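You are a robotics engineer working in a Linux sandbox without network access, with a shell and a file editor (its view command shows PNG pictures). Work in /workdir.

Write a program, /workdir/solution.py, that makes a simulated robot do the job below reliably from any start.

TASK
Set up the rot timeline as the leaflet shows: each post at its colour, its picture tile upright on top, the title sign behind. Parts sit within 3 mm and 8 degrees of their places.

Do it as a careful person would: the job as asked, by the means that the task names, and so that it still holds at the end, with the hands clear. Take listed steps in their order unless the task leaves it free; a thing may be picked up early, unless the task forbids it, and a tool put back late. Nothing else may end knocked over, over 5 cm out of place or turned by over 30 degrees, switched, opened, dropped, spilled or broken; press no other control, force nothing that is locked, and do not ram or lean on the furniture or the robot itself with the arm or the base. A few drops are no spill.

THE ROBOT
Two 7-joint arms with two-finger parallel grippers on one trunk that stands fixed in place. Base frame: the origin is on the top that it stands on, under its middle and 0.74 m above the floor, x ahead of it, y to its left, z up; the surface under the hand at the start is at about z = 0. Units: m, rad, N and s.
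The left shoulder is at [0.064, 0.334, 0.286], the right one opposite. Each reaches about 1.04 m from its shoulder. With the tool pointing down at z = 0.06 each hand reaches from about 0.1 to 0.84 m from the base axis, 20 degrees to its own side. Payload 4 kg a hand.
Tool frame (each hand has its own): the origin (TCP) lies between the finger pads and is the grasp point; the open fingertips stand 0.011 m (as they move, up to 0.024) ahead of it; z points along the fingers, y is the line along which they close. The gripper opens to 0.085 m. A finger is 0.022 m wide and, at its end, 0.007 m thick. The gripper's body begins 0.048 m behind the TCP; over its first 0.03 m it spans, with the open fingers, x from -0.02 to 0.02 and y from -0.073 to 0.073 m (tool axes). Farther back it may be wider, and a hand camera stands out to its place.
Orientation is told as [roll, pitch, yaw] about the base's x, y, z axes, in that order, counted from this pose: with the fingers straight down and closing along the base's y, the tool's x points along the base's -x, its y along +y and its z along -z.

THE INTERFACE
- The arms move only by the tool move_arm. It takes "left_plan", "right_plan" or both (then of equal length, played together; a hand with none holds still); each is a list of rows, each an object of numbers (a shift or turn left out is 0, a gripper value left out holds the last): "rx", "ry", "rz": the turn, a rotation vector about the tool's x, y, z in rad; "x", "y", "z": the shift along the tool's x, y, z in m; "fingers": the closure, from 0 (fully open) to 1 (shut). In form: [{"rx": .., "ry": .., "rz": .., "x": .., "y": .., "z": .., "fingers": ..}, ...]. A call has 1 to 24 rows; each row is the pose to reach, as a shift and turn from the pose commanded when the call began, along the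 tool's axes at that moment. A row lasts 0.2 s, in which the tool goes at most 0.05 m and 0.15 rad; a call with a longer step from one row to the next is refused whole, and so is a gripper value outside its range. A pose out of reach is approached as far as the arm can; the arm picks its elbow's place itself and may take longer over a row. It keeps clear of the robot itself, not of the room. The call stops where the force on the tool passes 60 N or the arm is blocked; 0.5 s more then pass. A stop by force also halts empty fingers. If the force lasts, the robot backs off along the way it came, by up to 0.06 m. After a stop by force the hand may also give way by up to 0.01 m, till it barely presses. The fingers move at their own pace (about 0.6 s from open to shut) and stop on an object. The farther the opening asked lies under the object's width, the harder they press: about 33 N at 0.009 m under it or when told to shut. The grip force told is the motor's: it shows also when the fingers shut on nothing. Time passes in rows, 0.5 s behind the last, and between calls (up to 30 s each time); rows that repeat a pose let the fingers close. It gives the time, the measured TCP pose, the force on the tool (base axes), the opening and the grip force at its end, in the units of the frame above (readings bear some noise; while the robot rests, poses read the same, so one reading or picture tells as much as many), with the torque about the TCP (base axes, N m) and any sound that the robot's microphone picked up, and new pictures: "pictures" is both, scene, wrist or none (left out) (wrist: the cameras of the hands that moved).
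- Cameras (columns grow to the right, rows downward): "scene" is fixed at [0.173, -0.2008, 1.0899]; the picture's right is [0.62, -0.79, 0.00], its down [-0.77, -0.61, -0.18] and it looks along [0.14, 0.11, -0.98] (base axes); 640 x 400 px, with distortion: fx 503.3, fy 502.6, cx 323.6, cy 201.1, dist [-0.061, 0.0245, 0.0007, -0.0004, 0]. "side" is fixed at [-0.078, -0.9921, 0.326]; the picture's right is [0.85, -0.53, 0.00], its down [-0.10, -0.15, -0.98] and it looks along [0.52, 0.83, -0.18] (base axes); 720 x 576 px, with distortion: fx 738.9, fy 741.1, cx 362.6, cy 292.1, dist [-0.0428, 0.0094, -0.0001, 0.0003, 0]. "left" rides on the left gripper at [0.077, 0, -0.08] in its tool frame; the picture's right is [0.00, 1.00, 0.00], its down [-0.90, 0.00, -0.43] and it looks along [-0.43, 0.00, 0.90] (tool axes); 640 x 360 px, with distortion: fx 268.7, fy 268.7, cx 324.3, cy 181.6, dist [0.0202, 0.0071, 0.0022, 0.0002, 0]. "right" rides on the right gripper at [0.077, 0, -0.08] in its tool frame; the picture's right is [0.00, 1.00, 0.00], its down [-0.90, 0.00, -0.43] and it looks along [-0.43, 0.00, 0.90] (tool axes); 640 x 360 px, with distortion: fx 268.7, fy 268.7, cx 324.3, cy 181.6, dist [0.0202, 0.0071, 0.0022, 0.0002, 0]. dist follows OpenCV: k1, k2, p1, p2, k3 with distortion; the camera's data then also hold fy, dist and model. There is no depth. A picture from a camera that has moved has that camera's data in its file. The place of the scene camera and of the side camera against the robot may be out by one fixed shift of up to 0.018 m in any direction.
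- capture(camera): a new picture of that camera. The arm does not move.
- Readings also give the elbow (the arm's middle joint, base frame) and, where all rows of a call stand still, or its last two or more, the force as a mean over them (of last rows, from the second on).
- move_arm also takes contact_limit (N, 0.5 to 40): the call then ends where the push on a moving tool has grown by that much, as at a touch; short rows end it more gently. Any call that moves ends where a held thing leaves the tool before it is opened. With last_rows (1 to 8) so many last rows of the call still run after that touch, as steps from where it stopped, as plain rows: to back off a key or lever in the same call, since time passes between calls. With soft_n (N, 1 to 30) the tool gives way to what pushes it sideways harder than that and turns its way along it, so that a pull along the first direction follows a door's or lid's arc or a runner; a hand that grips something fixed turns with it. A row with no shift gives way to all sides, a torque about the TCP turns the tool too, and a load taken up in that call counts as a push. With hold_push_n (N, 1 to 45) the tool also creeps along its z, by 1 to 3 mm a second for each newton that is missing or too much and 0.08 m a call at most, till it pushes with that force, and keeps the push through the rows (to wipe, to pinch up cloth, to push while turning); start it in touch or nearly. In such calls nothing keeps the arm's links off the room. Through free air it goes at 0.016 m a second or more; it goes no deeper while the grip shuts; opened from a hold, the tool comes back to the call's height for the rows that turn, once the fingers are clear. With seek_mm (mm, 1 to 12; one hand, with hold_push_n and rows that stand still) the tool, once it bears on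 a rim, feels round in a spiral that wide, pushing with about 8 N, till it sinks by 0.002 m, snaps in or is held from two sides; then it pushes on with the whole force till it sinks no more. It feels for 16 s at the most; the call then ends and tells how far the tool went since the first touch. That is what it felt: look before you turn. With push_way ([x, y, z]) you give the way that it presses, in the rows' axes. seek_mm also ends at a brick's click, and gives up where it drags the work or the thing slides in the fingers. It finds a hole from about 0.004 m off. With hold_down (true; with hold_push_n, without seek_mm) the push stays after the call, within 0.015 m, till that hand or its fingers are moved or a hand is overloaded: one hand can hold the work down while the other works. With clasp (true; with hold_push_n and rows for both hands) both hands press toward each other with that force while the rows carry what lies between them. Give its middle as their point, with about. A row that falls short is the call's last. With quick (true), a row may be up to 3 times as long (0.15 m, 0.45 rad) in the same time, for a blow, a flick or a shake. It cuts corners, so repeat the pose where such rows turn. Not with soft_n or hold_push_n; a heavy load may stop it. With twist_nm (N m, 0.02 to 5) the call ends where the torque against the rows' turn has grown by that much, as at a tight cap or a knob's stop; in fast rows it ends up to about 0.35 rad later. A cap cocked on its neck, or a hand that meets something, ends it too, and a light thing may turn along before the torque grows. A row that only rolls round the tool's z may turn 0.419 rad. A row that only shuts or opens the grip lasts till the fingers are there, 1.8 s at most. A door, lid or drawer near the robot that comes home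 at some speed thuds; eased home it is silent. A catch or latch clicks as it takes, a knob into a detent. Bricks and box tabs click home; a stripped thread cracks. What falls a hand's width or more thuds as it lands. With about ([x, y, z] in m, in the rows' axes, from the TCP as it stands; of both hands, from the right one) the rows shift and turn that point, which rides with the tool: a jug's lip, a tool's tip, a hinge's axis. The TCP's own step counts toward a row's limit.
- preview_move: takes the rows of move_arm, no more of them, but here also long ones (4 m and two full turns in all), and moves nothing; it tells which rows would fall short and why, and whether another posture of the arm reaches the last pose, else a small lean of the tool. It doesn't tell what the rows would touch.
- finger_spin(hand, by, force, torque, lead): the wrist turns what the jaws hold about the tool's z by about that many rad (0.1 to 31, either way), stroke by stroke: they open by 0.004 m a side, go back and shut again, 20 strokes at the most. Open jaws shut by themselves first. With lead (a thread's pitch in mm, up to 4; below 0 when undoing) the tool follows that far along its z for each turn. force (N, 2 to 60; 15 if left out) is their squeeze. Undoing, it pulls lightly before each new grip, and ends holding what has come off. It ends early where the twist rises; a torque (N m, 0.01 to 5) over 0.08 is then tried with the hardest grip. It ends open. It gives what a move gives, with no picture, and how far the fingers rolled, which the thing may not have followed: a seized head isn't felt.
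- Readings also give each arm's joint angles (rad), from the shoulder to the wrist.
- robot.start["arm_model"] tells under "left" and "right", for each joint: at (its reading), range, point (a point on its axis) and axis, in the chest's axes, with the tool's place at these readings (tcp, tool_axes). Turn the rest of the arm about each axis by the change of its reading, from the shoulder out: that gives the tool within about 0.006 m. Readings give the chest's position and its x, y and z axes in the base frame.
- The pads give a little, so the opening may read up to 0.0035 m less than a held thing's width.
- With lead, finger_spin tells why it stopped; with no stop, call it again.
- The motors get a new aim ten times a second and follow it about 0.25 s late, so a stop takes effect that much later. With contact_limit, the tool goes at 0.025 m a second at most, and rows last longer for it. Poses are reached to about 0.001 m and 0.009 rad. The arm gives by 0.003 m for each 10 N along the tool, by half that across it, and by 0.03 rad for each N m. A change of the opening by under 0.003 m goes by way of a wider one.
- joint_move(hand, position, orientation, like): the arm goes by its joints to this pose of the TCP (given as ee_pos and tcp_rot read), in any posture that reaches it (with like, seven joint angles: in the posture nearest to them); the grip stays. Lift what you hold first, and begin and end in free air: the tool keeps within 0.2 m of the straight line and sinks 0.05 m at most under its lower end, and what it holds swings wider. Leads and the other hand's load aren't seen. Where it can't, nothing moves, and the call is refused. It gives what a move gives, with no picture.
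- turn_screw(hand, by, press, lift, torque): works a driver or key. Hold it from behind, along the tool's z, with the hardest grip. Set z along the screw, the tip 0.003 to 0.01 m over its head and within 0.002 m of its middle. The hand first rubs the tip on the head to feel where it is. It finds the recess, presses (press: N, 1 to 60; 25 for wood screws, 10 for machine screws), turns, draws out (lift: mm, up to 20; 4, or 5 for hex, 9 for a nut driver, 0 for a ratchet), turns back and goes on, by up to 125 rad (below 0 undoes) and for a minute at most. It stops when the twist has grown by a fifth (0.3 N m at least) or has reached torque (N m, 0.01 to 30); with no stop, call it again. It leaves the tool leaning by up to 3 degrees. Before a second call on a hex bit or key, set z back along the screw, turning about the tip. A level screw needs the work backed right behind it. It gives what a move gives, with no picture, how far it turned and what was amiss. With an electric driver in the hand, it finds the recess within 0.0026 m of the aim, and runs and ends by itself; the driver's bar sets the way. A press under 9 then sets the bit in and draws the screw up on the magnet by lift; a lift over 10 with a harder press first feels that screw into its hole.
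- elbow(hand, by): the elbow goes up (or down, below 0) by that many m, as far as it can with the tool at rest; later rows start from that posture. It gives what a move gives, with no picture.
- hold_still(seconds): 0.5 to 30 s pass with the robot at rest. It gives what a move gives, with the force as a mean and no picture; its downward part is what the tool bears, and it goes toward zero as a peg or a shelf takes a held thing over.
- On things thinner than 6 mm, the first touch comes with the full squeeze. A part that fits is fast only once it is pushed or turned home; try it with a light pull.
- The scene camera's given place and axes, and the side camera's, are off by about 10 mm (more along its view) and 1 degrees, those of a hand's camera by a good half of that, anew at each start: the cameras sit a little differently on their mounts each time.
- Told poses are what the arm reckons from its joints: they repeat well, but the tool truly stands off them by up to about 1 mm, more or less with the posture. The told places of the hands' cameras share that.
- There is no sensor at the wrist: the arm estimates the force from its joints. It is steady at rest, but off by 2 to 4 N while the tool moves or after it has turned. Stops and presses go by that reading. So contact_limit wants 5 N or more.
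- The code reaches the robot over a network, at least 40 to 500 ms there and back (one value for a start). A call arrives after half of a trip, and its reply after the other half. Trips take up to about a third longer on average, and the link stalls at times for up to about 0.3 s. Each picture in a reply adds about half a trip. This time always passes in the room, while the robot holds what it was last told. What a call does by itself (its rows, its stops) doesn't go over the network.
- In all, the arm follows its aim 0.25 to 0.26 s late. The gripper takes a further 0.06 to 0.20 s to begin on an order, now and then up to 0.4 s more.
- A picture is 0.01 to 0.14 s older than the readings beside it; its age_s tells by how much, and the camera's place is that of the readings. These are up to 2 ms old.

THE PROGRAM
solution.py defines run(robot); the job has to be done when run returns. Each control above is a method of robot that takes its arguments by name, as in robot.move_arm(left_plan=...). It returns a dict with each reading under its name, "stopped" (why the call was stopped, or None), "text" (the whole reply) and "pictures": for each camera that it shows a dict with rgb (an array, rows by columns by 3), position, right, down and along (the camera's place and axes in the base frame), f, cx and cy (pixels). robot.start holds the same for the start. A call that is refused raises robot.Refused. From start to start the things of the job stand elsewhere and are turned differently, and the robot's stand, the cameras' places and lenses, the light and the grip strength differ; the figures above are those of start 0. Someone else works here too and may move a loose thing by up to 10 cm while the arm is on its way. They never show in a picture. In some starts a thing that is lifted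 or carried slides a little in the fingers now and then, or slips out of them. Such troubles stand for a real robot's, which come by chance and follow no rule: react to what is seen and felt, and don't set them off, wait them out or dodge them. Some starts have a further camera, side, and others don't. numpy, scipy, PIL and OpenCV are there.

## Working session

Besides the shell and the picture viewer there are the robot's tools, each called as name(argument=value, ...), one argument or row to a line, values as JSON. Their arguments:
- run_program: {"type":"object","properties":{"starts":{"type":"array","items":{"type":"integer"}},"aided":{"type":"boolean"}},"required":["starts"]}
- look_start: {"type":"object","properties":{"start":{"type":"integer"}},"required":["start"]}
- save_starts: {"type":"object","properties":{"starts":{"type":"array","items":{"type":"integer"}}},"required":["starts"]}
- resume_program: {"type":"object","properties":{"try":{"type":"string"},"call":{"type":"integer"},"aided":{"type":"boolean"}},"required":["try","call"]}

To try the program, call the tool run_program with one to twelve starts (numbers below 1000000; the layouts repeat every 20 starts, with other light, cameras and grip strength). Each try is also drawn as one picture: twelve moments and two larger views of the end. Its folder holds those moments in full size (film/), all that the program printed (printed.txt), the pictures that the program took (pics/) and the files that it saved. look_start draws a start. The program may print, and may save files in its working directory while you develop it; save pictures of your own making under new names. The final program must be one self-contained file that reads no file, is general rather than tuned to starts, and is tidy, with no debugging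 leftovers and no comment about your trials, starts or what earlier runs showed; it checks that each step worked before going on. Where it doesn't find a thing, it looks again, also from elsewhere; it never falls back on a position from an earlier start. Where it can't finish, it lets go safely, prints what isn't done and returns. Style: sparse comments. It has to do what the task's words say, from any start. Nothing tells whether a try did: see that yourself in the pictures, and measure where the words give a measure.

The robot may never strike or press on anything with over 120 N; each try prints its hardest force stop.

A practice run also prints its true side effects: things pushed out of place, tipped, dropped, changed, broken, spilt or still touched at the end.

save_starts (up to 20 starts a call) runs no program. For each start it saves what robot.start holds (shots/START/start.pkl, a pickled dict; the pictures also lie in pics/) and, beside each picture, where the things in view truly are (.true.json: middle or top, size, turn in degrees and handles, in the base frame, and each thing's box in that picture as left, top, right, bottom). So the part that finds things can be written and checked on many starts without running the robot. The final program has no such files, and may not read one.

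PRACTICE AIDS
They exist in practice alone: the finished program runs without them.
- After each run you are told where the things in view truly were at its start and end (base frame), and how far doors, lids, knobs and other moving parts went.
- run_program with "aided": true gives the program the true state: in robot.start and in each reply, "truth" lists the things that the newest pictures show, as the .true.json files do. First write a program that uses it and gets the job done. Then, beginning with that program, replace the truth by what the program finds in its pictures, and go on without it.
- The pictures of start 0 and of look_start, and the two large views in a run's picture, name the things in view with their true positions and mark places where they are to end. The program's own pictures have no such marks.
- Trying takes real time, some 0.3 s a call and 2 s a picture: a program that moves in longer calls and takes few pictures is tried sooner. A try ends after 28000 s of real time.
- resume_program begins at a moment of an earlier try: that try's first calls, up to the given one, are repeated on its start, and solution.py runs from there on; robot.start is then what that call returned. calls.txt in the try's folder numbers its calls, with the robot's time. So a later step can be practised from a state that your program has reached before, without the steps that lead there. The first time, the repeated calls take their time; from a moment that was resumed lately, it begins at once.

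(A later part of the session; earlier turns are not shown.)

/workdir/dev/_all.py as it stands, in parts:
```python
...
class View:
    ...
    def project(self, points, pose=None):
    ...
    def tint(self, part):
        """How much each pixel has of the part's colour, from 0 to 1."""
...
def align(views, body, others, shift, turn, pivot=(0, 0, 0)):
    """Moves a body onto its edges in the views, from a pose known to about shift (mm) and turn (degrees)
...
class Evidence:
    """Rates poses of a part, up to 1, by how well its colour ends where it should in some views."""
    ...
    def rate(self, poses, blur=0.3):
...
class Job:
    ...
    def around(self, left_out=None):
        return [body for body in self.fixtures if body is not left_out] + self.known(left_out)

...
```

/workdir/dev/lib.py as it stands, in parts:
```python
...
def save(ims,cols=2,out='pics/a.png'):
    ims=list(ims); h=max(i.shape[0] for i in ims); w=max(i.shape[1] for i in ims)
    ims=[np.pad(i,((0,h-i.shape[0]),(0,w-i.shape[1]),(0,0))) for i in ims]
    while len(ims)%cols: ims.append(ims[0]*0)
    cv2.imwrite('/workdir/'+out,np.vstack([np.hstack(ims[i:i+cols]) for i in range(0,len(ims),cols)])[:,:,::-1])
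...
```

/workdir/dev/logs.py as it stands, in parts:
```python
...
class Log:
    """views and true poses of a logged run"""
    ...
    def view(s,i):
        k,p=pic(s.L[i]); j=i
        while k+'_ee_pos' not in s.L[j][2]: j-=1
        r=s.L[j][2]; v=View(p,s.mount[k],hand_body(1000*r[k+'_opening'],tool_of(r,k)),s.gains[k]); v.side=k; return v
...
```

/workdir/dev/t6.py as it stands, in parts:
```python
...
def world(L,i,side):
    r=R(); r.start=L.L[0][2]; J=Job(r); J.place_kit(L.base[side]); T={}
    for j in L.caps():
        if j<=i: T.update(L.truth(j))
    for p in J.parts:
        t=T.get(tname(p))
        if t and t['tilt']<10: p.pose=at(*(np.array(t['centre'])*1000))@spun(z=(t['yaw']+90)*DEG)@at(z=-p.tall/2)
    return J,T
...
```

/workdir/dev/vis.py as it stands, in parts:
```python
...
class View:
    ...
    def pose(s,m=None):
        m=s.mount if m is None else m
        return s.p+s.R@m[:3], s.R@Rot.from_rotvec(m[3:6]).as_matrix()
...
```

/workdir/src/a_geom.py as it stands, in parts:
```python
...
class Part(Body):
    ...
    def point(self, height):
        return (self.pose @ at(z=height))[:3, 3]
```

run_program(
  starts=[13,15,16,17,18,19,24,30],
  aided=true,
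)

```text
start 13: the program ran to its end; ended at 920 s after 604 calls; force stops 0; side effects: none; picture: runs/012_start13/film.png
truly, at the start (base frame, m): green post middle [0.285, 0.285, 0.035], turned -90.0 degrees; apple core tile middle [0.365, -0.305, 0.034], turned -90.0 degrees; yellow post middle [0.285, 0.225, 0.042], turned -90.0 degrees; carton tile middle [0.285, -0.245, 0.034], turned -90.0 degrees; orange post middle [0.285, 0.345, 0.049], turned -90.0 degrees; shirt tile middle [0.365, -0.365, 0.034], turned -90.0 degrees; red post middle [0.365, 0.225, 0.056], turned -90.0 degrees; tin can tile middle [0.285, -0.305, 0.034], turned -90.0 degrees; purple post middle [0.365, 0.345, 0.063], turned -90.0 degrees; bottle tile middle [0.365, -0.245, 0.034], turned -90.0 degrees; blue post middle [0.365, 0.285, 0.07], turned -90.0 degrees; cracked cup tile middle [0.285, -0.365, 0.034], turned -90.0 degrees; title sign middle [0.437, -0.305, 0.08], turned -90.0 degrees; timeline leaflet middle [0.578, 0.02, 0.133], turned -89.0 degrees; timeline board middle [0.31, -0.01, 0.014], turned -90.0 degrees; timeline base middle [0.24, -0.01, 0.019], turned -90.0 degrees
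truly, at the end (base frame, m): green post middle [0.24, 0.13, 0.04], turned -90.0 degrees; apple core tile middle [0.239, 0.129, 0.074], turned -90.0 degrees; yellow post middle [0.24, 0.074, 0.047], turned -90.0 degrees; carton tile middle [0.24, 0.074, 0.088], turned -90.0 degrees; orange post middle [0.24, 0.018, 0.054], turned -90.0 degrees; shirt tile middle [0.239, 0.017, 0.102], turned -90.0 degrees; red post middle [0.239, -0.038, 0.061], turned -90.0 degrees; tin can tile middle [0.239, -0.038, 0.116], turned -90.0 degrees; purple post middle [0.239, -0.094, 0.068], turned -90.0 degrees; bottle tile middle [0.24, -0.094, 0.13], turned -91.0 degrees; blue post middle [0.239, -0.15, 0.075], turned 90.0 degrees; cracked cup tile middle [0.24, -0.15, 0.144], turned -90.0 degrees; title sign middle [0.273, 0.094, 0.084], turned -90.0 degrees; orange t-shirt middle [0.254, 0.557, 0.03], its own corners (two of the hem, then the upper outer ends) [[0.286, 0.568, 0.009], [0.26, 0.575, 0.001], [0.196, 0.643, 0.001], [0.281, 0.457, 0.002]], the middle of its top edge [0.21, 0.54, 0.002], 22% lying open; red napkin middle [0.284, -0.55, 0.012], its own corners [[0.315, -0.577, 0.001], [0.271, -0.624, 0.021], [0.232, -0.586, 0.012], [0.359, -0.47, 0.001]], 33% lying open
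the blue post slipped out
the yellow tile slipped out
the timeline is set up
cpu 134 calls 604 time 920.2

start 15: the program ran to its end; ended at 576 s after 428 calls; force stops 0; side effects: none; picture: runs/012_start15/film.png
truly, at the start (base frame, m): green post middle [0.335, 0.185, 0.035], turned -90.0 degrees; apple core tile middle [0.415, -0.405, 0.034], turned -90.0 degrees; yellow post middle [0.335, 0.125, 0.042], turned -90.0 degrees; carton tile middle [0.335, -0.345, 0.034], turned -90.0 degrees; orange post middle [0.335, 0.245, 0.049], turned -90.0 degrees; shirt tile middle [0.415, -0.465, 0.034], turned -90.0 degrees; red post middle [0.415, 0.125, 0.056], turned -90.0 degrees; tin can tile middle [0.335, -0.405, 0.034], turned -90.0 degrees; purple post middle [0.415, 0.245, 0.063], turned -90.0 degrees; bottle tile middle [0.415, -0.345, 0.034], turned -90.0 degrees; blue post middle [0.415, 0.185, 0.07], turned -90.0 degrees; cracked cup tile middle [0.335, -0.465, 0.034], turned -90.0 degrees; title sign middle [0.487, -0.405, 0.08], turned -90.0 degrees; timeline leaflet middle [0.625, -0.11, 0.133], turned -90.0 degrees; timeline base middle [0.29, -0.11, 0.019], turned -90.0 degrees; timeline board middle [0.36, -0.11, 0.014], turned -90.0 degrees
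truly, at the end (base frame, m): green post middle [0.29, 0.03, 0.04], turned -91.0 degrees; apple core tile middle [0.29, 0.031, 0.074], turned -91.0 degrees; yellow post middle [0.29, -0.026, 0.047], turned -90.0 degrees; carton tile middle [0.289, -0.027, 0.088], turned -90.0 degrees; orange post middle [0.29, -0.081, 0.054], turned -90.0 degrees; shirt tile middle [0.29, -0.082, 0.102], turned -90.0 degrees; red post middle [0.29, -0.138, 0.061], turned -90.0 degrees; tin can tile middle [0.29, -0.137, 0.116], turned -90.0 degrees; purple post middle [0.29, -0.194, 0.068], turned -90.0 degrees; bottle tile middle [0.291, -0.193, 0.13], turned -90.0 degrees; blue post middle [0.29, -0.25, 0.075], turned -90.0 degrees; cracked cup tile middle [0.291, -0.25, 0.144], turned -90.0 degrees; title sign middle [0.323, -0.005, 0.084], turned -90.0 degrees; orange t-shirt middle [0.304, 0.457, 0.03], its own corners (two of the hem, then the upper outer ends) [[0.336, 0.468, 0.009], [0.31, 0.475, 0.001], [0.246, 0.543, 0.001], [0.331, 0.357, 0.002]], the middle of its top edge [0.26, 0.44, 0.002], 22% lying open; red napkin middle [0.334, -0.65, 0.012], its own corners [[0.366, -0.676, 0.001], [0.322, -0.724, 0.021], [0.282, -0.686, 0.012], [0.41, -0.569, 0.001]], 33% lying open
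the timeline is set up
cpu 31 calls 428 time 575.6

start 16: the program ran to its end; ended at 625 s after 431 calls; force stops 0; side effects: none; picture: runs/012_start16/film.png
truly, at the start (base frame, m): green post middle [0.285, 0.285, 0.035], turned -90.0 degrees; apple core tile middle [0.365, -0.305, 0.034], turned -90.0 degrees; yellow post middle [0.285, 0.225, 0.042], turned -90.0 degrees; carton tile middle [0.285, -0.245, 0.034], turned -90.0 degrees; orange post middle [0.285, 0.345, 0.049], turned -90.0 degrees; shirt tile middle [0.365, -0.365, 0.034], turned -90.0 degrees; red post middle [0.365, 0.225, 0.056], turned -90.0 degrees; tin can tile middle [0.285, -0.305, 0.034], turned -90.0 degrees; purple post middle [0.365, 0.345, 0.063], turned -90.0 degrees; bottle tile middle [0.365, -0.245, 0.034], turned -90.0 degrees; blue post middle [0.365, 0.285, 0.07], turned -90.0 degrees; cracked cup tile middle [0.285, -0.365, 0.034], turned -90.0 degrees; title sign middle [0.437, -0.305, 0.08], turned -90.0 degrees; timeline leaflet middle [0.585, 0.004, 0.133], turned -91.0 degrees; timeline board middle [0.31, -0.01, 0.014], turned -90.0 degrees; timeline base middle [0.24, -0.01, 0.019], turned -90.0 degrees
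truly, at the end (base frame, m): green post middle [0.24, 0.13, 0.04], turned -90.0 degrees; apple core tile middle [0.241, 0.131, 0.074], turned -90.0 degrees; yellow post middle [0.24, 0.074, 0.047], turned -90.0 degrees; carton tile middle [0.24, 0.075, 0.088], turned -90.0 degrees; orange post middle [0.24, 0.018, 0.054], turned -90.0 degrees; shirt tile middle [0.24, 0.018, 0.102], turned -90.0 degrees; red post middle [0.24, -0.038, 0.061], turned -90.0 degrees; tin can tile middle [0.24, -0.038, 0.116], turned -90.0 degrees; purple post middle [0.24, -0.094, 0.068], turned -90.0 degrees; bottle tile middle [0.24, -0.094, 0.13], turned -89.0 degrees; blue post middle [0.24, -0.15, 0.075], turned -90.0 degrees; cracked cup tile middle [0.241, -0.15, 0.144], turned -89.0 degrees; title sign middle [0.271, 0.095, 0.084], turned -90.0 degrees; orange t-shirt middle [0.254, 0.557, 0.03], its own corners (two of the hem, then the upper outer ends) [[0.286, 0.568, 0.009], [0.26, 0.575, 0.001], [0.196, 0.643, 0.001], [0.281, 0.457, 0.002]], the middle of its top edge [0.21, 0.54, 0.002], 22% lying open; red napkin middle [0.284, -0.55, 0.012], its own corners [[0.316, -0.576, 0.001], [0.272, -0.624, 0.021], [0.232, -0.586, 0.012], [0.36, -0.469, 0.001]], 33% lying open
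the timeline is set up
cpu 30 calls 431 time 624.9

start 17: the program ran to its end; ended at 634 s after 461 calls; force stops 0; side effects: none; picture: runs/012_start17/film.png
truly, at the start (base frame, m): green post middle [0.335, 0.235, 0.035], turned -90.0 degrees; apple core tile middle [0.415, -0.355, 0.034], turned -90.0 degrees; yellow post middle [0.335, 0.175, 0.042], turned -90.0 degrees; carton tile middle [0.335, -0.295, 0.034], turned -90.0 degrees; orange post middle [0.335, 0.295, 0.049], turned -90.0 degrees; shirt tile middle [0.415, -0.415, 0.034], turned -90.0 degrees; red post middle [0.415, 0.175, 0.056], turned -90.0 degrees; tin can tile middle [0.335, -0.355, 0.034], turned -90.0 degrees; purple post middle [0.415, 0.295, 0.063], turned -90.0 degrees; bottle tile middle [0.415, -0.295, 0.034], turned -90.0 degrees; blue post middle [0.415, 0.235, 0.07], turned -90.0 degrees; cracked cup tile middle [0.335, -0.415, 0.034], turned -90.0 degrees; title sign middle [0.487, -0.355, 0.08], turned -90.0 degrees; timeline base middle [0.29, -0.06, 0.019], turned -90.0 degrees; timeline board middle [0.36, -0.06, 0.014], turned -90.0 degrees; timeline leaflet middle [0.625, -0.06, 0.133], turned -90.0 degrees
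truly, at the end (base frame, m): green post middle [0.29, 0.08, 0.04], turned -90.0 degrees; apple core tile middle [0.29, 0.081, 0.074], turned -90.0 degrees; yellow post middle [0.29, 0.024, 0.047], turned -90.0 degrees; carton tile middle [0.29, 0.024, 0.088], turned -90.0 degrees; orange post middle [0.29, -0.032, 0.054], turned -90.0 degrees; shirt tile middle [0.29, -0.032, 0.102], turned -90.0 degrees; red post middle [0.29, -0.088, 0.061], turned -90.0 degrees; tin can tile middle [0.29, -0.088, 0.116], turned -90.0 degrees; purple post middle [0.29, -0.144, 0.068], turned -90.0 degrees; bottle tile middle [0.29, -0.144, 0.13], turned -90.0 degrees; blue post middle [0.29, -0.2, 0.075], turned -90.0 degrees; cracked cup tile middle [0.291, -0.199, 0.144], turned -90.0 degrees; title sign middle [0.323, 0.045, 0.084], turned -90.0 degrees; orange t-shirt middle [0.304, 0.507, 0.03], its own corners (two of the hem, then the upper outer ends) [[0.336, 0.518, 0.009], [0.31, 0.525, 0.001], [0.246, 0.593, 0.001], [0.331, 0.407, 0.002]], the middle of its top edge [0.26, 0.49, 0.002], 22% lying open; red napkin middle [0.334, -0.6, 0.012], its own corners [[0.365, -0.627, 0.001], [0.321, -0.674, 0.021], [0.282, -0.636, 0.012], [0.409, -0.52, 0.001]], 33% lying open
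the timeline is set up
cpu 33 calls 461 time 633.6

start 18: the program ran to its end; ended at 1227 s after 619 calls; force stops 0; side effects: none; picture: runs/012_start18/film.png
truly, at the start (base frame, m): green post middle [0.335, 0.235, 0.035], turned -90.0 degrees; apple core tile middle [0.415, -0.355, 0.034], turned -90.0 degrees; yellow post middle [0.335, 0.175, 0.042], turned -90.0 degrees; carton tile middle [0.335, -0.295, 0.034], turned -90.0 degrees; orange post middle [0.335, 0.295, 0.049], turned -90.0 degrees; shirt tile middle [0.415, -0.415, 0.034], turned -90.0 degrees; red post middle [0.415, 0.175, 0.056], turned -90.0 degrees; tin can tile middle [0.335, -0.355, 0.034], turned -90.0 degrees; purple post middle [0.415, 0.295, 0.063], turned -90.0 degrees; bottle tile middle [0.415, -0.295, 0.034], turned -90.0 degrees; blue post middle [0.415, 0.235, 0.07], turned -90.0 degrees; cracked cup tile middle [0.335, -0.415, 0.034], turned -90.0 degrees; title sign middle [0.487, -0.355, 0.08], turned -90.0 degrees; timeline leaflet middle [0.625, -0.06, 0.133], turned -90.0 degrees; timeline board middle [0.36, -0.06, 0.014], turned -90.0 degrees; timeline base middle [0.29, -0.06, 0.019], turned -90.0 degrees
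truly, at the end (base frame, m): green post middle [0.291, 0.08, 0.04], turned -90.0 degrees; apple core tile middle [0.291, 0.08, 0.074], turned -90.0 degrees; yellow post middle [0.291, 0.024, 0.047], turned -90.0 degrees; carton tile middle [0.29, 0.025, 0.088], turned -90.0 degrees; orange post middle [0.29, -0.032, 0.054], turned -90.0 degrees; shirt tile middle [0.29, -0.031, 0.102], turned -90.0 degrees; red post middle [0.29, -0.088, 0.061], turned -90.0 degrees; tin can tile middle [0.29, -0.088, 0.116], turned -90.0 degrees; purple post middle [0.291, -0.144, 0.068], turned -90.0 degrees; bottle tile middle [0.291, -0.143, 0.13], turned -90.0 degrees; blue post middle [0.29, -0.2, 0.075], turned -90.0 degrees; cracked cup tile middle [0.29, -0.2, 0.144], turned -90.0 degrees; title sign middle [0.322, 0.045, 0.084], turned -90.0 degrees; orange t-shirt middle [0.304, 0.507, 0.03], its own corners (two of the hem, then the upper outer ends) [[0.336, 0.518, 0.009], [0.31, 0.525, 0.001], [0.246, 0.593, 0.001], [0.331, 0.407, 0.002]], the middle of its top edge [0.26, 0.49, 0.002], 22% lying open; red napkin middle [0.334, -0.6, 0.012], its own corners [[0.366, -0.626, 0.001], [0.322, -0.674, 0.021], [0.282, -0.636, 0.012], [0.41, -0.519, 0.001]], 33% lying open
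the right arm falls short
the right arm falls short
the timeline is set up
cpu 250 calls 619 time 1227.2

start 19: the program ran to its end; ended at 793 s after 439 calls; force stops 0; side effects: none; picture: runs/012_start19/film.png
truly, at the start (base frame, m): green post middle [0.335, 0.235, 0.035], turned -90.0 degrees; apple core tile middle [0.415, -0.355, 0.034], turned -90.0 degrees; yellow post middle [0.335, 0.175, 0.042], turned -90.0 degrees; carton tile middle [0.335, -0.295, 0.034], turned -90.0 degrees; orange post middle [0.335, 0.295, 0.049], turned -90.0 degrees; shirt tile middle [0.415, -0.415, 0.034], turned -90.0 degrees; red post middle [0.415, 0.175, 0.056], turned -90.0 degrees; tin can tile middle [0.335, -0.355, 0.034], turned -90.0 degrees; purple post middle [0.415, 0.295, 0.063], turned -90.0 degrees; bottle tile middle [0.415, -0.295, 0.034], turned -90.0 degrees; blue post middle [0.415, 0.235, 0.07], turned -90.0 degrees; cracked cup tile middle [0.335, -0.415, 0.034], turned -90.0 degrees; title sign middle [0.487, -0.355, 0.08], turned -90.0 degrees; timeline leaflet middle [0.625, -0.06, 0.133], turned -90.0 degrees; timeline board middle [0.36, -0.06, 0.014], turned -90.0 degrees; timeline base middle [0.29, -0.06, 0.019], turned -90.0 degrees
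truly, at the end (base frame, m): green post middle [0.289, 0.08, 0.04], turned -90.0 degrees; apple core tile middle [0.29, 0.081, 0.074], turned -90.0 degrees; yellow post middle [0.289, 0.024, 0.047], turned -90.0 degrees; carton tile middle [0.29, 0.025, 0.088], turned -90.0 degrees; orange post middle [0.29, -0.032, 0.054], turned -90.0 degrees; shirt tile middle [0.289, -0.031, 0.102], turned -90.0 degrees; red post middle [0.29, -0.088, 0.061], turned -90.0 degrees; tin can tile middle [0.29, -0.088, 0.116], turned -90.0 degrees; purple post middle [0.29, -0.144, 0.068], turned -90.0 degrees; bottle tile middle [0.29, -0.143, 0.13], turned -90.0 degrees; blue post middle [0.29, -0.2, 0.075], turned -90.0 degrees; cracked cup tile middle [0.29, -0.199, 0.144], turned -90.0 degrees; title sign middle [0.323, 0.045, 0.084], turned -90.0 degrees; orange t-shirt middle [0.304, 0.507, 0.03], its own corners (two of the hem, then the upper outer ends) [[0.336, 0.518, 0.009], [0.31, 0.525, 0.001], [0.246, 0.593, 0.001], [0.331, 0.407, 0.002]], the middle of its top edge [0.26, 0.49, 0.002], 22% lying open; red napkin middle [0.334, -0.6, 0.012], its own corners [[0.366, -0.626, 0.001], [0.322, -0.674, 0.021], [0.282, -0.636, 0.012], [0.41, -0.519, 0.001]], 33% lying open
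the timeline is set up
cpu 31 calls 439 time 793.0

start 24: the program ran to its end; ended at 1617 s after 1001 calls; force stops 0; side effects: none; picture: runs/012_start24/film.png
truly, at the start (base frame, m): green post middle [0.335, 0.285, 0.035], turned -90.0 degrees; apple core tile middle [0.415, -0.305, 0.034], turned -90.0 degrees; yellow post middle [0.335, 0.225, 0.042], turned -90.0 degrees; carton tile middle [0.335, -0.245, 0.034], turned -90.0 degrees; orange post middle [0.335, 0.345, 0.049], turned -90.0 degrees; shirt tile middle [0.415, -0.365, 0.034], turned -90.0 degrees; red post middle [0.415, 0.225, 0.056], turned -90.0 degrees; tin can tile middle [0.335, -0.305, 0.034], turned -90.0 degrees; purple post middle [0.415, 0.345, 0.063], turned -90.0 degrees; bottle tile middle [0.415, -0.245, 0.034], turned -90.0 degrees; blue post middle [0.415, 0.285, 0.07], turned -90.0 degrees; cracked cup tile middle [0.335, -0.365, 0.034], turned -90.0 degrees; title sign middle [0.487, -0.305, 0.08], turned -90.0 degrees; timeline leaflet middle [0.629, -0.051, 0.133], turned -90.0 degrees; timeline board middle [0.36, -0.01, 0.014], turned -90.0 degrees; timeline base middle [0.29, -0.01, 0.019], turned -90.0 degrees
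truly, at the end (base frame, m): green post middle [0.29, 0.13, 0.04], turned -90.0 degrees; apple core tile middle [0.415, -0.305, 0.034], turned -90.0 degrees; yellow post middle [0.29, 0.074, 0.047], turned -90.0 degrees; carton tile middle [0.335, -0.245, 0.034], turned -90.0 degrees; orange post middle [0.29, 0.018, 0.054], turned -90.0 degrees; shirt tile middle [0.415, -0.365, 0.034], turned -90.0 degrees; red post middle [0.29, -0.038, 0.061], turned -90.0 degrees; tin can tile middle [0.335, -0.305, 0.034], turned -90.0 degrees; purple post middle [0.29, -0.094, 0.068], turned -90.0 degrees; bottle tile middle [0.415, -0.245, 0.034], turned -90.0 degrees; blue post middle [0.417, -0.011, 0.015], turned -84.0 degrees; cracked cup tile middle [0.335, -0.365, 0.034], turned -90.0 degrees; title sign middle [0.487, -0.305, 0.08], turned -90.0 degrees; timeline leaflet middle [0.629, -0.051, 0.133], turned -90.0 degrees; red napkin middle [0.334, -0.55, 0.012], its own corners [[0.365, -0.577, 0.001], [0.321, -0.624, 0.021], [0.282, -0.586, 0.012], [0.409, -0.47, 0.001]], 33% lying open; timeline board middle [0.36, -0.01, 0.014], turned -90.0 degrees
the blue post slipped out
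the blue post slipped out
the left arm falls short
the left arm falls short
the left arm falls short
the left arm falls short
the left arm falls short
the left arm falls short
the left arm falls short
the left arm falls short
the left arm falls short
the left arm falls short
the left arm falls short
the left arm falls short
the left arm falls short
the left arm falls short
the left arm falls short
the left arm falls short
the left arm falls short
the left arm falls short
the left arm falls short
the left arm falls short
the left arm falls short
the left arm falls short
the left arm falls short
the left arm falls short
the left arm falls short
the left arm falls short
the left arm falls short
the left arm falls short
the left arm falls short
the left arm falls short
the left arm falls short
the left arm falls short
side in
            ~~~~~~~~~~^^^^^^^^^^^^^^^^^^^^^^^^^^^^^^^^^^
  File "solution.py", line 791, in watch
    return arm.look()
           ~~~~~~~~^^
  File "solution.py", line 529, in look
    picture = self.robot.capture(camera=self.side)['pictures'][self.side]
              ~~~~~~~~~~~~~~~~~~^^^^^^^^^^^^^^^^^^
  File "solution.py", line 1250, in call
    if s.n>_MAXCALLS: raise SystemError('dev call limit')
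                      ^^^^^^^^^^^^^^^^^^^^^^^^^^^^^^^^^^^
SystemError: dev call limit

cpu 148 calls 1001 time 1617.1

start 30: the program ran to its end; ended at 1902 s after 1001 calls; force stops 0; side effects: none; picture: runs/012_start30/film.png
truly, at the start (base frame, m): green post middle [0.335, 0.335, 0.035], turned -90.0 degrees; apple core tile middle [0.415, -0.255, 0.034], turned -90.0 degrees; yellow post middle [0.335, 0.275, 0.042], turned -90.0 degrees; carton tile middle [0.335, -0.195, 0.034], turned -90.0 degrees; orange post middle [0.335, 0.395, 0.049], turned -90.0 degrees; shirt tile middle [0.415, -0.315, 0.034], turned -90.0 degrees; red post middle [0.415, 0.275, 0.056], turned -90.0 degrees; tin can tile middle [0.335, -0.255, 0.034], turned -90.0 degrees; purple post middle [0.415, 0.395, 0.063], turned -90.0 degrees; bottle tile middle [0.415, -0.195, 0.034], turned -90.0 degrees; blue post middle [0.415, 0.335, 0.07], turned -90.0 degrees; cracked cup tile middle [0.335, -0.315, 0.034], turned -90.0 degrees; title sign middle [0.487, -0.255, 0.08], turned -90.0 degrees; timeline leaflet middle [0.635, 0.013, 0.133], turned -91.0 degrees; timeline board middle [0.36, 0.04, 0.014], turned -90.0 degrees; timeline base middle [0.29, 0.04, 0.019], turned -90.0 degrees
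truly, at the end (base frame, m): green post middle [0.29, 0.181, 0.04], turned -90.0 degrees; apple core tile middle [0.29, 0.181, 0.074], turned -90.0 degrees; yellow post middle [0.29, 0.124, 0.047], turned -90.0 degrees; carton tile middle [0.29, 0.125, 0.088], turned -90.0 degrees; orange post middle [0.291, 0.068, 0.054], turned -90.0 degrees; shirt tile middle [0.363, 0.042, 0.01], turned 5.0 degrees; red post middle [0.29, 0.012, 0.061], turned -90.0 degrees; tin can tile middle [0.29, 0.013, 0.116], turned -89.0 degrees; purple post middle [0.29, -0.044, 0.068], turned -90.0 degrees; bottle tile middle [0.415, -0.195, 0.034], turned -90.0 degrees; blue post middle [0.29, -0.1, 0.075], turned -90.0 degrees; cracked cup tile middle [0.335, -0.315, 0.034], turned -90.0 degrees; title sign middle [0.487, -0.255, 0.08], turned -90.0 degrees; orange t-shirt middle [0.304, 0.607, 0.03], its own corners (two of the hem, then the upper outer ends) [[0.336, 0.618, 0.009], [0.31, 0.625, 0.001], [0.245, 0.693, 0.001], [0.331, 0.507, 0.002]], the middle of its top edge [0.26, 0.59, 0.002], 22% lying open; red napkin middle [0.334, -0.5, 0.012], its own corners [[0.366, -0.526, 0.001], [0.322, -0.574, 0.021], [0.282, -0.536, 0.012], [0.41, -0.419, 0.001]], 33% lying open; timeline board middle [0.36, 0.04, 0.014], turned -90.0 degrees
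the right arm falls short
the right arm falls short
the green tile slipped out
the orange tile slipped out
the orange tile slipped out
the grip on the orange tile is not right
the grip on the orange tile is not right
the grip on the orange tile is not right
the grip on the orange tile is not right
the grip on the orange tile is not right
the red tile slipped out
eturn _play(arm,rows,**o)
                                                   ~~~~~^^^^^^^^^^^^^^
  File "solution.py", line 574, in play
    return self.read(self.robot.move_arm(**{self.side + '_plan': rows}, **options))['stopped']
                     ~~~~~~~~~~~~~~~~~~~^^^^^^^^^^^^^^^^^^^^^^^^^^^^^^^^^^^^^^^^^^
  File "solution.py", line 1250, in call
    if s.n>_MAXCALLS: raise SystemError('dev call limit')
                      ^^^^^^^^^^^^^^^^^^^^^^^^^^^^^^^^^^^
SystemError: dev call limit

cpu 573 calls 1001 time 1902.4
```

```bash
cd /workdir && for s in 18 30; do echo "--- $s"; grep -B16 -m1 "falls short" runs/012_start$s/debug.txt | cut -c1-165; done; echo "--- 24"; grep -B18 -m1 "falls short" runs/012_start24/debug.txt | cut -c1-165
```

```text
--- 18
[208 381]    guess 0.09 [ 312. -142.  137.] up [ 0.52 -0.57  0.64] n [ 0.74 -0.06 -0.67]
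[208 381]    guess 0.09 [ 326. -135.  109.] up [-0.94 -0.02  0.34] n [-0.33 -0.07 -0.94]
[208 381]    guess 0.09 [ 329. -129.  114.] up [-0.94 -0.13  0.3 ] n [-0.26 -0.28 -0.93]
[208 381]    guess 0.07 [ 301. -112.   80.] up [ 0.01  0.41 -0.91] n [ 0.1  -0.91 -0.41]
[208 381]    guess 0.07 [ 309. -101.   82.] up [ 0.01 -0.52  0.85] n [-0.3   0.81  0.5 ]
[208 381]    guess 0.06 [ 310. -157.  128.] up [-0.38  0.89 -0.23] n [-0.92 -0.36  0.13]
[208 381]    guess 0.05 [ 301. -148.   71.] up [-0.16  0.08  0.98] n [-0.97 -0.19 -0.14]
[208 381]    guess 0.05 [ 321. -133.   83.] up [ 0.41  0.02 -0.91] n [0.64 0.7  0.31]
[209 404]       go l [290. 570. 245.] err [-1.   0.2  1.9] [ 2. -2.  3.]  q [ 0.   0.2  0.9  2.  -0.1  1.1  2.6] w 9.9
[210 405]       go l [290. 570. 220.] err [-0.6 -0.4 -0.4] [-0.  2.  2.]  q [-0.   0.2  0.9  2.  -0.2  1.   2.6] w 9.9
[211 407]       open r 10 -> 9.7
[212 408]       go r [ 290.1 -570.9  234. ] err [-0.3  0.2  0.6] [-0. -2.  0.]  q [-0.9  0.1 -0.1  2.   0.   1.   2.4] w 9.7
[213 412]       go r [ 164.2 -296.4  234. ] err [  9.3 -21.5  -0.4] [-4.  0. -3.]  q [ 0.2 -0.4  0.   2.4  0.   1.2  1.4] w 9.7
[214 413]       go r [ 164.2 -296.4  234. ] err [  9.1 -20.8  -0.5] [-2.  2. -3.]  q [ 0.2 -0.4  0.   2.4  0.   1.2  1.4] w 9.7
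[215 414]       go r [ 164.2 -296.4  234. ] err [  9.1 -20.8  -0.5] [-2.  2. -3.]  q [ 0.2 -0.4  0.   2.4  0.   1.2  1.4] w 9.7
[216 415]       go r [ 164.2 -296.4  234. ] err [  9.1 -20.8  -0.5] [-2.  2. -3.]  q [ 0.2 -0.4  0.   2.4  0.   1.2  1.4] w 9.7
[216 415] TROUBLE the right arm falls short
--- 30
[261 484]       go r [399.5 240.3 245. ] err [-0.4  0.6  0.9] [ 2. -3. -2.]  q [ 1.1  1.   0.1  0.5 -0.1  1.7 -1. ] w 9.1
[263 486]       go r [407.2  -9.7 245. ] err [ 0.5 -0.5  0. ] [-0.  3.  1.]  q [ 0.8  0.4  0.1  1.5 -0.1  1.2 -0.7] w 9.1
[264 487]       go r [407.2  -9.7 234. ] err [-0.   0.3 -0.1] [-2.  3.  1.]  q [ 0.8  0.4  0.1  1.5 -0.1  1.2 -0.7] w 9.1
[265 487]    guess 0.12 [329.  24. 119.] up [ 0.3  -0.26  0.92] n [ 0.92  0.33 -0.21]
[265 487]    guess 0.12 [307.   9.  91.] up [-0.43 -0.41  0.8 ] n [ 0.9  -0.24  0.36]
[265 487]    guess 0.09 [347.  33. 135.] up [ 0.78 -0.16  0.6 ] n [-0.07 -0.98 -0.16]
[265 487]    guess 0.08 [309.  20. 139.] up [-0.6   0.7  -0.39] n [-0.66 -0.71 -0.25]
[265 487]    guess 0.07 [318.  40. 134.] up [-0.09 -0.94 -0.34] n [ 0.89 -0.22  0.39]
[265 487]    guess 0.06 [305.   6.  48.] up [-0.14 -0.96  0.23] n [ 0.94 -0.2  -0.28]
[265 487]    guess 0.05 [307.  11.  71.] up [ 0.01  1.   -0.09] n [-0.7  -0.06 -0.71]
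[265 487]    guess 0.04 [326.  40.  84.] up [-0.34 -0.54  0.77] n [-0.02  0.82  0.57]
[266 502]       open r 10 -> 9.1
[267 505]       go r [ 164.7 -347.1  234. ] err [17.5 24.4 -1.7] [   5.   -0. -113.]  q [ 0.6 -0.4  0.3  2.4  0.1  1.2  1.1] w 9.1
[268 506]       go r [ 164.7 -347.1  234. ] err [17.  23.8 -1.8] [   3.   -0. -114.]  q [ 0.6 -0.4  0.3  2.4  0.1  1.2  1.1] w 9.1
[269 507]       go r [ 164.7 -347.1  234. ] err [17.1 23.8 -1.7] [   3.   -0. -114.]  q [ 0.6 -0.4  0.3  2.4  0.1  1.2  1.1] w 9.1
[270 507]       go r [ 164.7 -347.1  234. ] err [17.1 23.8 -1.7] [   3.   -0. -114.]  q [ 0.6 -0.4  0.3  2.4  0.1  1.2  1.1] w 9.1
[270 507] TROUBLE the right arm falls short
--- 24
[255 476]       go l [421.4  33.4  76.5] err [-0.3  0.7  0.2] [0. 0. 0.]  q [ 0.1  0.7 -0.3  2.3  1.  -0.4  1.5] w 44.0
[255 476] == find blue post 
[255 476] == follow_kit 
[256 476]    spot 0.56 [360. -18.]
[257 478]       open l 10 -> 9.9
[258 481]       go l [421.2  33.8 245. ] err [-0.1  0.2  0.2] [0. 0. 0.]  q [ 0.1  0.2 -0.3  2.1  2.2 -0.5  0.1] w 9.9
[259 484]       go l [288.8  -1.4 245. ] err [ 0.7 -0.6  0.3] [ 5. -0.  0.]  q [ 1.3  0.3  0.4  1.7  3.  -1.1 -2.4] w 9.9
[261 487]       go l [538.8  -1.4 245. ] err [ 0.3  0.4 -0.8] [ 0.  5. -2.]  q [ 0.8  0.7  0.5  1.   2.8 -1.5 -2. ] w 9.9
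[263 491]       go l [404.6 114.4 245. ] err [-0.8 -0.3 -0.8] [-7. -7.  4.]  q [ 1.5  0.7  1.6  1.8  2.4 -1.4 -2.9] w 9.9
[263 491]        elbow left
[266 494]       go l [ 404.5 -135.6  245. ] err [-0.8 89.1 -2. ] [ 4. -6. -6.]  q [ 1.5  1.3  2.   1.4  1.8 -2.  -3.1] w 9.9
[266 494]        elbow left
[268 496]       go l [ 404.5 -135.6  245. ] err [-1.6 87.7 -1.2] [-0. -3. -6.]  q [ 1.5  1.2  2.   1.4  1.8 -2.  -3.1] w 9.9
[268 496]        elbow left
[270 498]       go l [ 404.5 -135.6  245. ] err [-1.1 86.2 -1.4] [-0. -3. -6.]  q [ 1.5  1.2  2.   1.4  1.8 -2.  -3.1] w 9.9
[270 498]        elbow left
[272 500]       go l [ 404.5 -135.6  245. ] err [-0.9 85.  -2.4] [ -3. -12. -15.]  q [ 1.5  1.3  2.   1.4  1.8 -2.  -3.1] w 9.9
[272 500]        elbow left
[273 501] TROUBLE the left arm falls short
```

```bash
cd /workdir && grep -h scenecheck runs/012_*/debug.txt | awk '{print $4, $5,$6,$7,$8}' | sort -n | sed -n '1,12p;$p'; grep -h scenecheck runs/012_*/debug.txt | grep -vc "\[-\?\ *-\?0\. *-\?0\.\]"; for s in 13 15 16 17 18 19; do grep -E "align title sign|sight -> False" runs/012_start$s/debug.txt | cut -c1-140 | sed "s/^/$s /"; done
```

```text
0.2 [ 0. -6.] 
0.2 [ 54. 133.] 
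0.23 [ 1. 105.] 
0.23 [0. 0.]  
0.26 [ 54. 128.] 
0.26 [-0. -3.]  
0.26 [-0. -3.]  
0.26 [0. 0.]  
0.27 [-0. 0.]  
0.27 [0. 0.]  
0.32 [-0. 0.]  
0.32 [0. 0.]  
0.75 [-0. 0.]  
31
13 [565 859]    align title sign q 0.72 [-0.22  0.1  -0.87] [ 0.16 -0.22 -0.01] true d=[0.6  0.34 1.37] yaw -90.0 tilt 0
13 [578 878]    align title sign q 0.90 [0.13 0.   1.66] [0.02 0.02 0.06] true d=[ 0.45  0.7  -1.48] yaw -90.0 tilt 0
13 [581 878]    align title sign q 0.87 [0.43 0.23 0.01] [-0.01 -0.04  0.  ] true d=[-0.03  0.48 -1.49] yaw -90.0 tilt 0
13 [595 897]    align title sign q 0.76 [ 0.29 -0.38  1.34] [-0.02 -0.28 -0.26] true d=[ 0.41 -0.09 -0.33] yaw -90.0 tilt 0
15 [383 506]    align title sign q 0.70 [-0.97 -0.66 -0.71] [-0.27 -0.33 -0.19] true d=[1.17 0.55 1.21] yaw -90.0 tilt 0
15 [395 524]    align title sign q 0.65 [ 0.04  0.08 -1.26] [ 0.08 -0.13  0.08] true d=[0.1  1.36 1.37] yaw -90.0 tilt 0
15 [420 555]    align title sign q 0.89 [-0.36 -0.56  0.8 ] [-0.22 -0.2  -0.37] true d=[ 0.05  1.44 -0.04] yaw -90.0 tilt 0
16 [395 563]    align title sign q 0.77 [-0.24 -0.65 -1.3 ] [ 0.12 -0.54 -0.15] true d=[0.11 0.18 1.8 ] yaw -90.0 tilt 0
16 [408 583]    align title sign q 0.77 [-0.06  0.07  0.43] [-0.01  0.24 -0.07] true d=[ 0.12 -0.01  1.37] yaw -90.0 tilt 0
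16 [422 602]    align title sign q 0.85 [ 0.34 -0.77  0.03] [-0.25 -2.12  0.29] true d=[-0.02  0.81  0.93] yaw -90.0 tilt 2
17 [387 523]    align title sign q 0.91 [-1.33 -1.14  0.11] [-0.22  0.07  0.  ] true d=[0.24 1.26 0.39] yaw -90.0 tilt 0
17 [400 543]    align title sign q 0.83 [-0.1   0.07  0.81] [-0.01  0.13  0.03] true d=[-0.75  1.04 -1.92] yaw -90.0 tilt 0
17 [429 579]    align title sign q 0.91 [ 0.48 -0.32  1.22] [-0.14  1.78 -0.31] true d=[-1.08  1.14  0.16] yaw -90.0 tilt 2
17 [439 592]    align title sign q 0.90 [ 0.27 -0.42 -1.32] [0.14 0.09 0.14] true d=[-1.12  0.72  0.69] yaw -90.0 tilt 0
17 [453 609]    align title sign q 0.91 [0.37 0.18 1.54] [-0.23 -0.23 -0.04] true d=[-0.52  0.59 -0.2 ] yaw -90.0 tilt 0
18 [178 299] sight -> False
18 [288 565] sight -> False
18 [573 1147]    align title sign q 0.83 [-0.37 -0.19 -0.53] [ 0.01 -0.09 -0.07] true d=[ 0.1  -0.68  1.03] yaw -90.0 tilt 0
18 [587 1171]    align title sign q 0.94 [ 0.02 -0.61 -0.01] [-0.06  0.04  0.08] true d=[0.44 0.26 0.14] yaw -90.0 tilt 0
18 [612 1210]    align title sign q 0.97 [-0.02  0.61  0.72] [ 0.23 -1.05  0.14] true d=[ 0.48 -0.7  -0.02] yaw -90.0 tilt 1
19 [394 704]    align title sign q 0.91 [-0.32 -0.4  -0.07] [-0.38  0.16 -0.01] true d=[ 0.24 -0.02  0.57] yaw -90.0 tilt 0
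19 [407 730]    align title sign q 0.91 [0.59 0.07 0.01] [ 0.08  0.14 -0.01] true d=[-0.42 -0.35 -0.24] yaw -90.0 tilt 0
19 [432 774]    align title sign q 0.95 [-0.18 -0.11  0.89] [-0.2   0.24  0.11] true d=[0.38 0.42 0.31] yaw -90.0 tilt 0grep: warning: stray \ before white space
```

```bash
cd /workdir && for s in 18 30; do echo "--- $s"; grep -B14 "sight -> False" runs/012_start$s/debug.txt | grep -vE "  go |open" | cut -c1-165; done; echo; grep -B9 "is not right" runs/012_start30/debug.txt | grep -E "grip |open|touch|TROUBLE" | cut -c1-150 | head -24; grep -h scenecheck runs/012_*/debug.txt | grep -vE "\[ ?-?0\. +-?0\.\]" | cut -d' ' -f6- | sort -n | tr '\n' ';'
```

```text
--- 18
[170 290] sunk 13.8
[174 296] == sight purple post 
[176 297]    align purple post q 0.92 [-0.02  0.73  1.04] [ 0.41 -0.02  0.06] true d=[ 1.16 -1.15 -0.86] yaw -90.0 tilt 0
[176 297]    rate [0.07]
[178 299]    align purple post q 0.82 [-0.29 -0.42  1.16] [ 0.03  0.23 -0.13] true d=[ 1.22 -0.32 -0.97] yaw -90.0 tilt 0
[178 299]    rate [0.1]
[178 299] sight -> False
--
[283 560]    align red post q 0.95 [-0.06  0.38  0.44] [ 0.26 -0.05 -0.13] true d=[ 0.72 -0.91 -1.1 ] yaw -90.0 tilt 0
[283 560]    rate [0.64]
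[283 560] sight -> True
[283 560] set_up -> None
[283 560] == set_up purple post 
[283 560] == sight purple post 
[286 564]    align purple post q 0.96 [0.12 0.82 0.96] [ 0.3  -0.31 -0.24] true d=[ 0.68 -0.82 -0.9 ] yaw -90.0 tilt 0
[286 564]    rate [0.07]
[288 565]    align purple post q 0.79 [-0.44 -0.22  1.37] [-0.24 -0.11 -0.26] true d=[ 1.06 -0.22 -1.31] yaw -90.0 tilt 0
[288 565]    rate [0.09]
[288 565] sight -> False
--- 30
[175 246] sunk 13.1
[179 251] == sight purple post 
[181 252]    align purple post q 0.81 [0.3  0.69 0.89] [ 0.76 -0.44 -0.11] true d=[ 0.26 -0.5  -1.  ] yaw -90.0 tilt 0
[181 252]    rate [0.13]
[183 254]    align purple post q 0.93 [-0.48 -0.54  1.01] [-0.08  0.04  0.05] true d=[ 0.65  0.05 -1.12] yaw -90.0 tilt 0
[183 254]    rate [0.17]
[183 254] sight -> False
--
[337 640]    align red post q 0.97 [0.04 0.1  0.26] [ 0.14 -0.01  0.11] true d=[ 0.22 -0.79 -1.27] yaw -90.0 tilt 0
[337 640]    rate [0.6]
[337 640] sight -> True
[337 640] set_up -> None
[337 640] == set_up purple post 
[337 640] == sight purple post 
[340 642]    align purple post q 0.88 [0.05 0.39 1.47] [ 0.48 -0.09 -0.34] true d=[ 0.41 -0.39 -1.56] yaw -90.0 tilt 0
[340 642]    rate [0.16]
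[342 643]    align purple post q 0.86 [-0.46 -0.44  1.15] [-0.09  0.19 -0.01] true d=[ 0.68 -0.03 -1.23] yaw -90.0 tilt 0
[342 643]    rate [0.16]
[342 643] sight -> False

[729 1437]       open r 56 -> 56.0
[734 1447]       go r [ 376.7 -136.6   26.1] err [0.6 0.4 7.1] [ 3.  2. -2.] touch q [ 0.7  0.6  0.2  2.1 -0.3  0.5  1.5] w 56.0
[736 1449]       open r 0 -> 0.0
[737 1450]       open r 56 -> 56.4
[737 1450] TROUBLE the grip on the orange tile is not right
[802 1566]       open r 48 -> 48.1
[807 1576]       go r [415.2  41.   25.4] err [-0.3  0.1  5.1] [ 5.  6. -1.] touch q [ 0.7  0.8 -0.1  1.6  0.1  0.8  0.7] w 48.1
[809 1579]       open r 0 -> 0.0
[810 1581]       open r 56 -> 56.8
[810 1581] TROUBLE the grip on the orange tile is not right
[835 1625]       open r 48 -> 48.5
[840 1636]       go r [400.5  41.4  25.6] err [0.6 0.3 4.2] [ 6. -0. -5.] touch q [ 0.8  0.8 -0.1  1.6  0.1  0.7  0.7] w 48.5
[842 1638]       open r 0 -> 0.0
[843 1640]       open r 56 -> 56.0
[843 1640] TROUBLE the grip on the orange tile is not right
[868 1682]       open r 48 -> 48.8
[873 1693]       go r [387.6  42.2  25.7] err [1.  0.  4.6] [-0. -3. -2.] touch q [ 1.3  0.9  0.7  1.7 -0.7  0.9 -1.8] w 48.5
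[875 1695]       open r 0 -> 0.0
[876 1697]       open r 56 -> 56.4
[876 1697] TROUBLE the grip on the orange tile is not right
[902 1744]       open r 48 -> 48.5
[907 1754]       go r [377.2  42.5  26. ] err [-0.4  0.5  4.6] [1. 1. 4.] touch q [ 0.9  0.8  0.1  1.7 -0.1  0.7  0.9] w 48.5
[909 1756]       open r 0 -> 0.0
[910 1758]       open r 56 -> 56.4
scenecheck 0.2 [ 0. -6.];scenecheck 0.2 [ 54. 133.];scenecheck 0.23 [  1. 105.];scenecheck 0.26 [ 54. 128.];scenecheck 0.26 [-0. -3.];scenecheck 0.26 [-0. -3.];scenecheck 0.33 [ 3. -3.];scenecheck 0.33 [ 3. -3.];scenecheck 0.34 [ 0. -3.];scenecheck 0.34 [ 0. -3.];scenecheck 0.35 [-0.  3.];scenecheck 0.37 [ 0. -3.];scenecheck 0.37 [ 0. -3.];scenecheck 0.37 [ 0. -3.];scenecheck 0.39 [ 0. -3.];scenecheck 0.39 [ 16. -71.];scenecheck 0.4 [-0.  3.];scenecheck 0.4 [-0. -3.];scenecheck 0.42 [ 0. -3.];scenecheck 0.42 [ 0. -3.];scenecheck 0.45 [-0.  3.];scenecheck 0.45 [-0.  3.];scenecheck 0.46 [ 0. -3.];scenecheck 0.47 [-0. -3.];scenecheck 0.48 [ 0. -3.];scenecheck 0.49 [ 0. -3.];scenecheck 0.49 [ 0. -3.];scenecheck 0.53 [-0.  3.];scenecheck 0.57 [ 0. -3.];scenecheck 0.6 [ 0. -3.];scenecheck 0.61 [-0. -3.];
```

```bash
cd /workdir/dev && cat > t8.py <<'E'
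from t6 import *
ims=[]
for run,i in (('012_start18',176),('012_start30',181),('012_start13',None)):
    L=Log(run)
    if i is None: i=[int(m[1]) for m in re.finditer(r'\[(\d+) \d+\]    align purple post',L.txt)][2]
    v=L.view(i); J,T=world(L,i,v.side); p=J.posts[4]; align([v],p,J.around(p),(1.5,1.5,1),(1,2.5,1),(0,0,5))
    c=v.project(p.point(p.tall)[None])[0].astype(int); print(run,'gains',L.gains[v.side],'rgb',v.image[c[1],c[0]+11],v.image[c[1],c[0]-11],Evidence(p,[v]).rate(p.pose[None]))
    im=np.uint8(v.image.clip(0,255)); t=np.uint8(255*v.tint(p))[...,None].repeat(3,2)
    ims.append(np.hstack([im[:300,200:440],t[:300,200:440]]))
save(ims,3)
E
python3 t8.py
```

```text
Traceback (most recent call last):
ValueError: not enough values to unpack (expected 2, got 0)

During handling of the above exception, another exception occurred:

Traceback (most recent call last):
  File "/workdir/dev/t8.py", line 6, in <module>
    v=L.view(i); J,T=world(L,i,v.side); p=J.posts[4]; align([v],p,J.around(p),(1.5,1.5,1),(1,2.5,1),(0,0,5))
                                                      ~~~~~^^^^^^^^^^^^^^^^^^^^^^^^^^^^^^^^^^^^^^^^^^^^^^^^^
  File "/workdir/dev/_all.py", line 293, in align
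    profiles = [edge_profiles(view, body, others, nudges, offsets) for view in views]
                ~~~~~~~~~~~~~^^^^^^^^^^^^^^^^^^^^^^^^^^^^^^^^^^^^^
  File "/workdir/dev/_all.py", line 258, in edge_profiles
    seen = view.sees(apply(body.pose, body.points), [body, *others])
  File "/workdir/dev/_all.py", line 232, in sees
    seen &= ~body.hides(self.pose[:3, 3], points, -0.15)
             ~~~~~~~~~~^^^^^^^^^^^^^^^^^^^^^^^^^^^^^^^^^
  File "/workdir/dev/_all.py", line 86, in hides
    back = inv(self.pose)
numpy.linalg.LinAlgError: 0-dimensional array given. Array must be at least two-dimensional
```

View /workdir/pics/a.png

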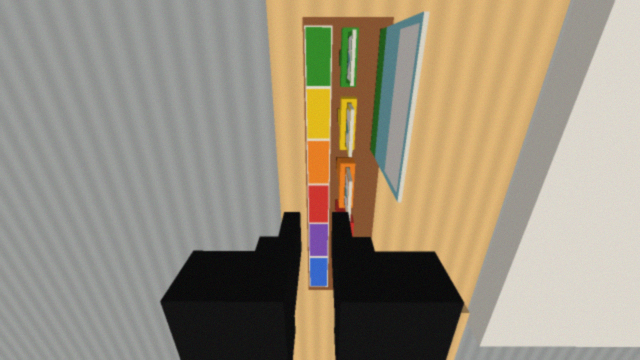

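```bash
cd /workdir/dev && sed -i 's/J.place_kit(L.base\[side\]);/J.place_kit(L.base[side]); J.leaflet.pose=L.base[side];/' t6.py && python3 t8.py 2>&1 | tail -5
```

```text
012_start18 gains [0.81 0.82 0.74] rgb [125.76  81.89 128.95] [129.18  84.99 128.15] [0.06]
012_start30 gains [0.92 0.88 0.78] rgb [131.67  87.33 143.61] [136.99  90.78 147.32] [0.13]
012_start13 gains [0.94 0.96 0.98] rgb [120.27  80.   147.88] [116.92  75.94 143.55] [0.48]
```

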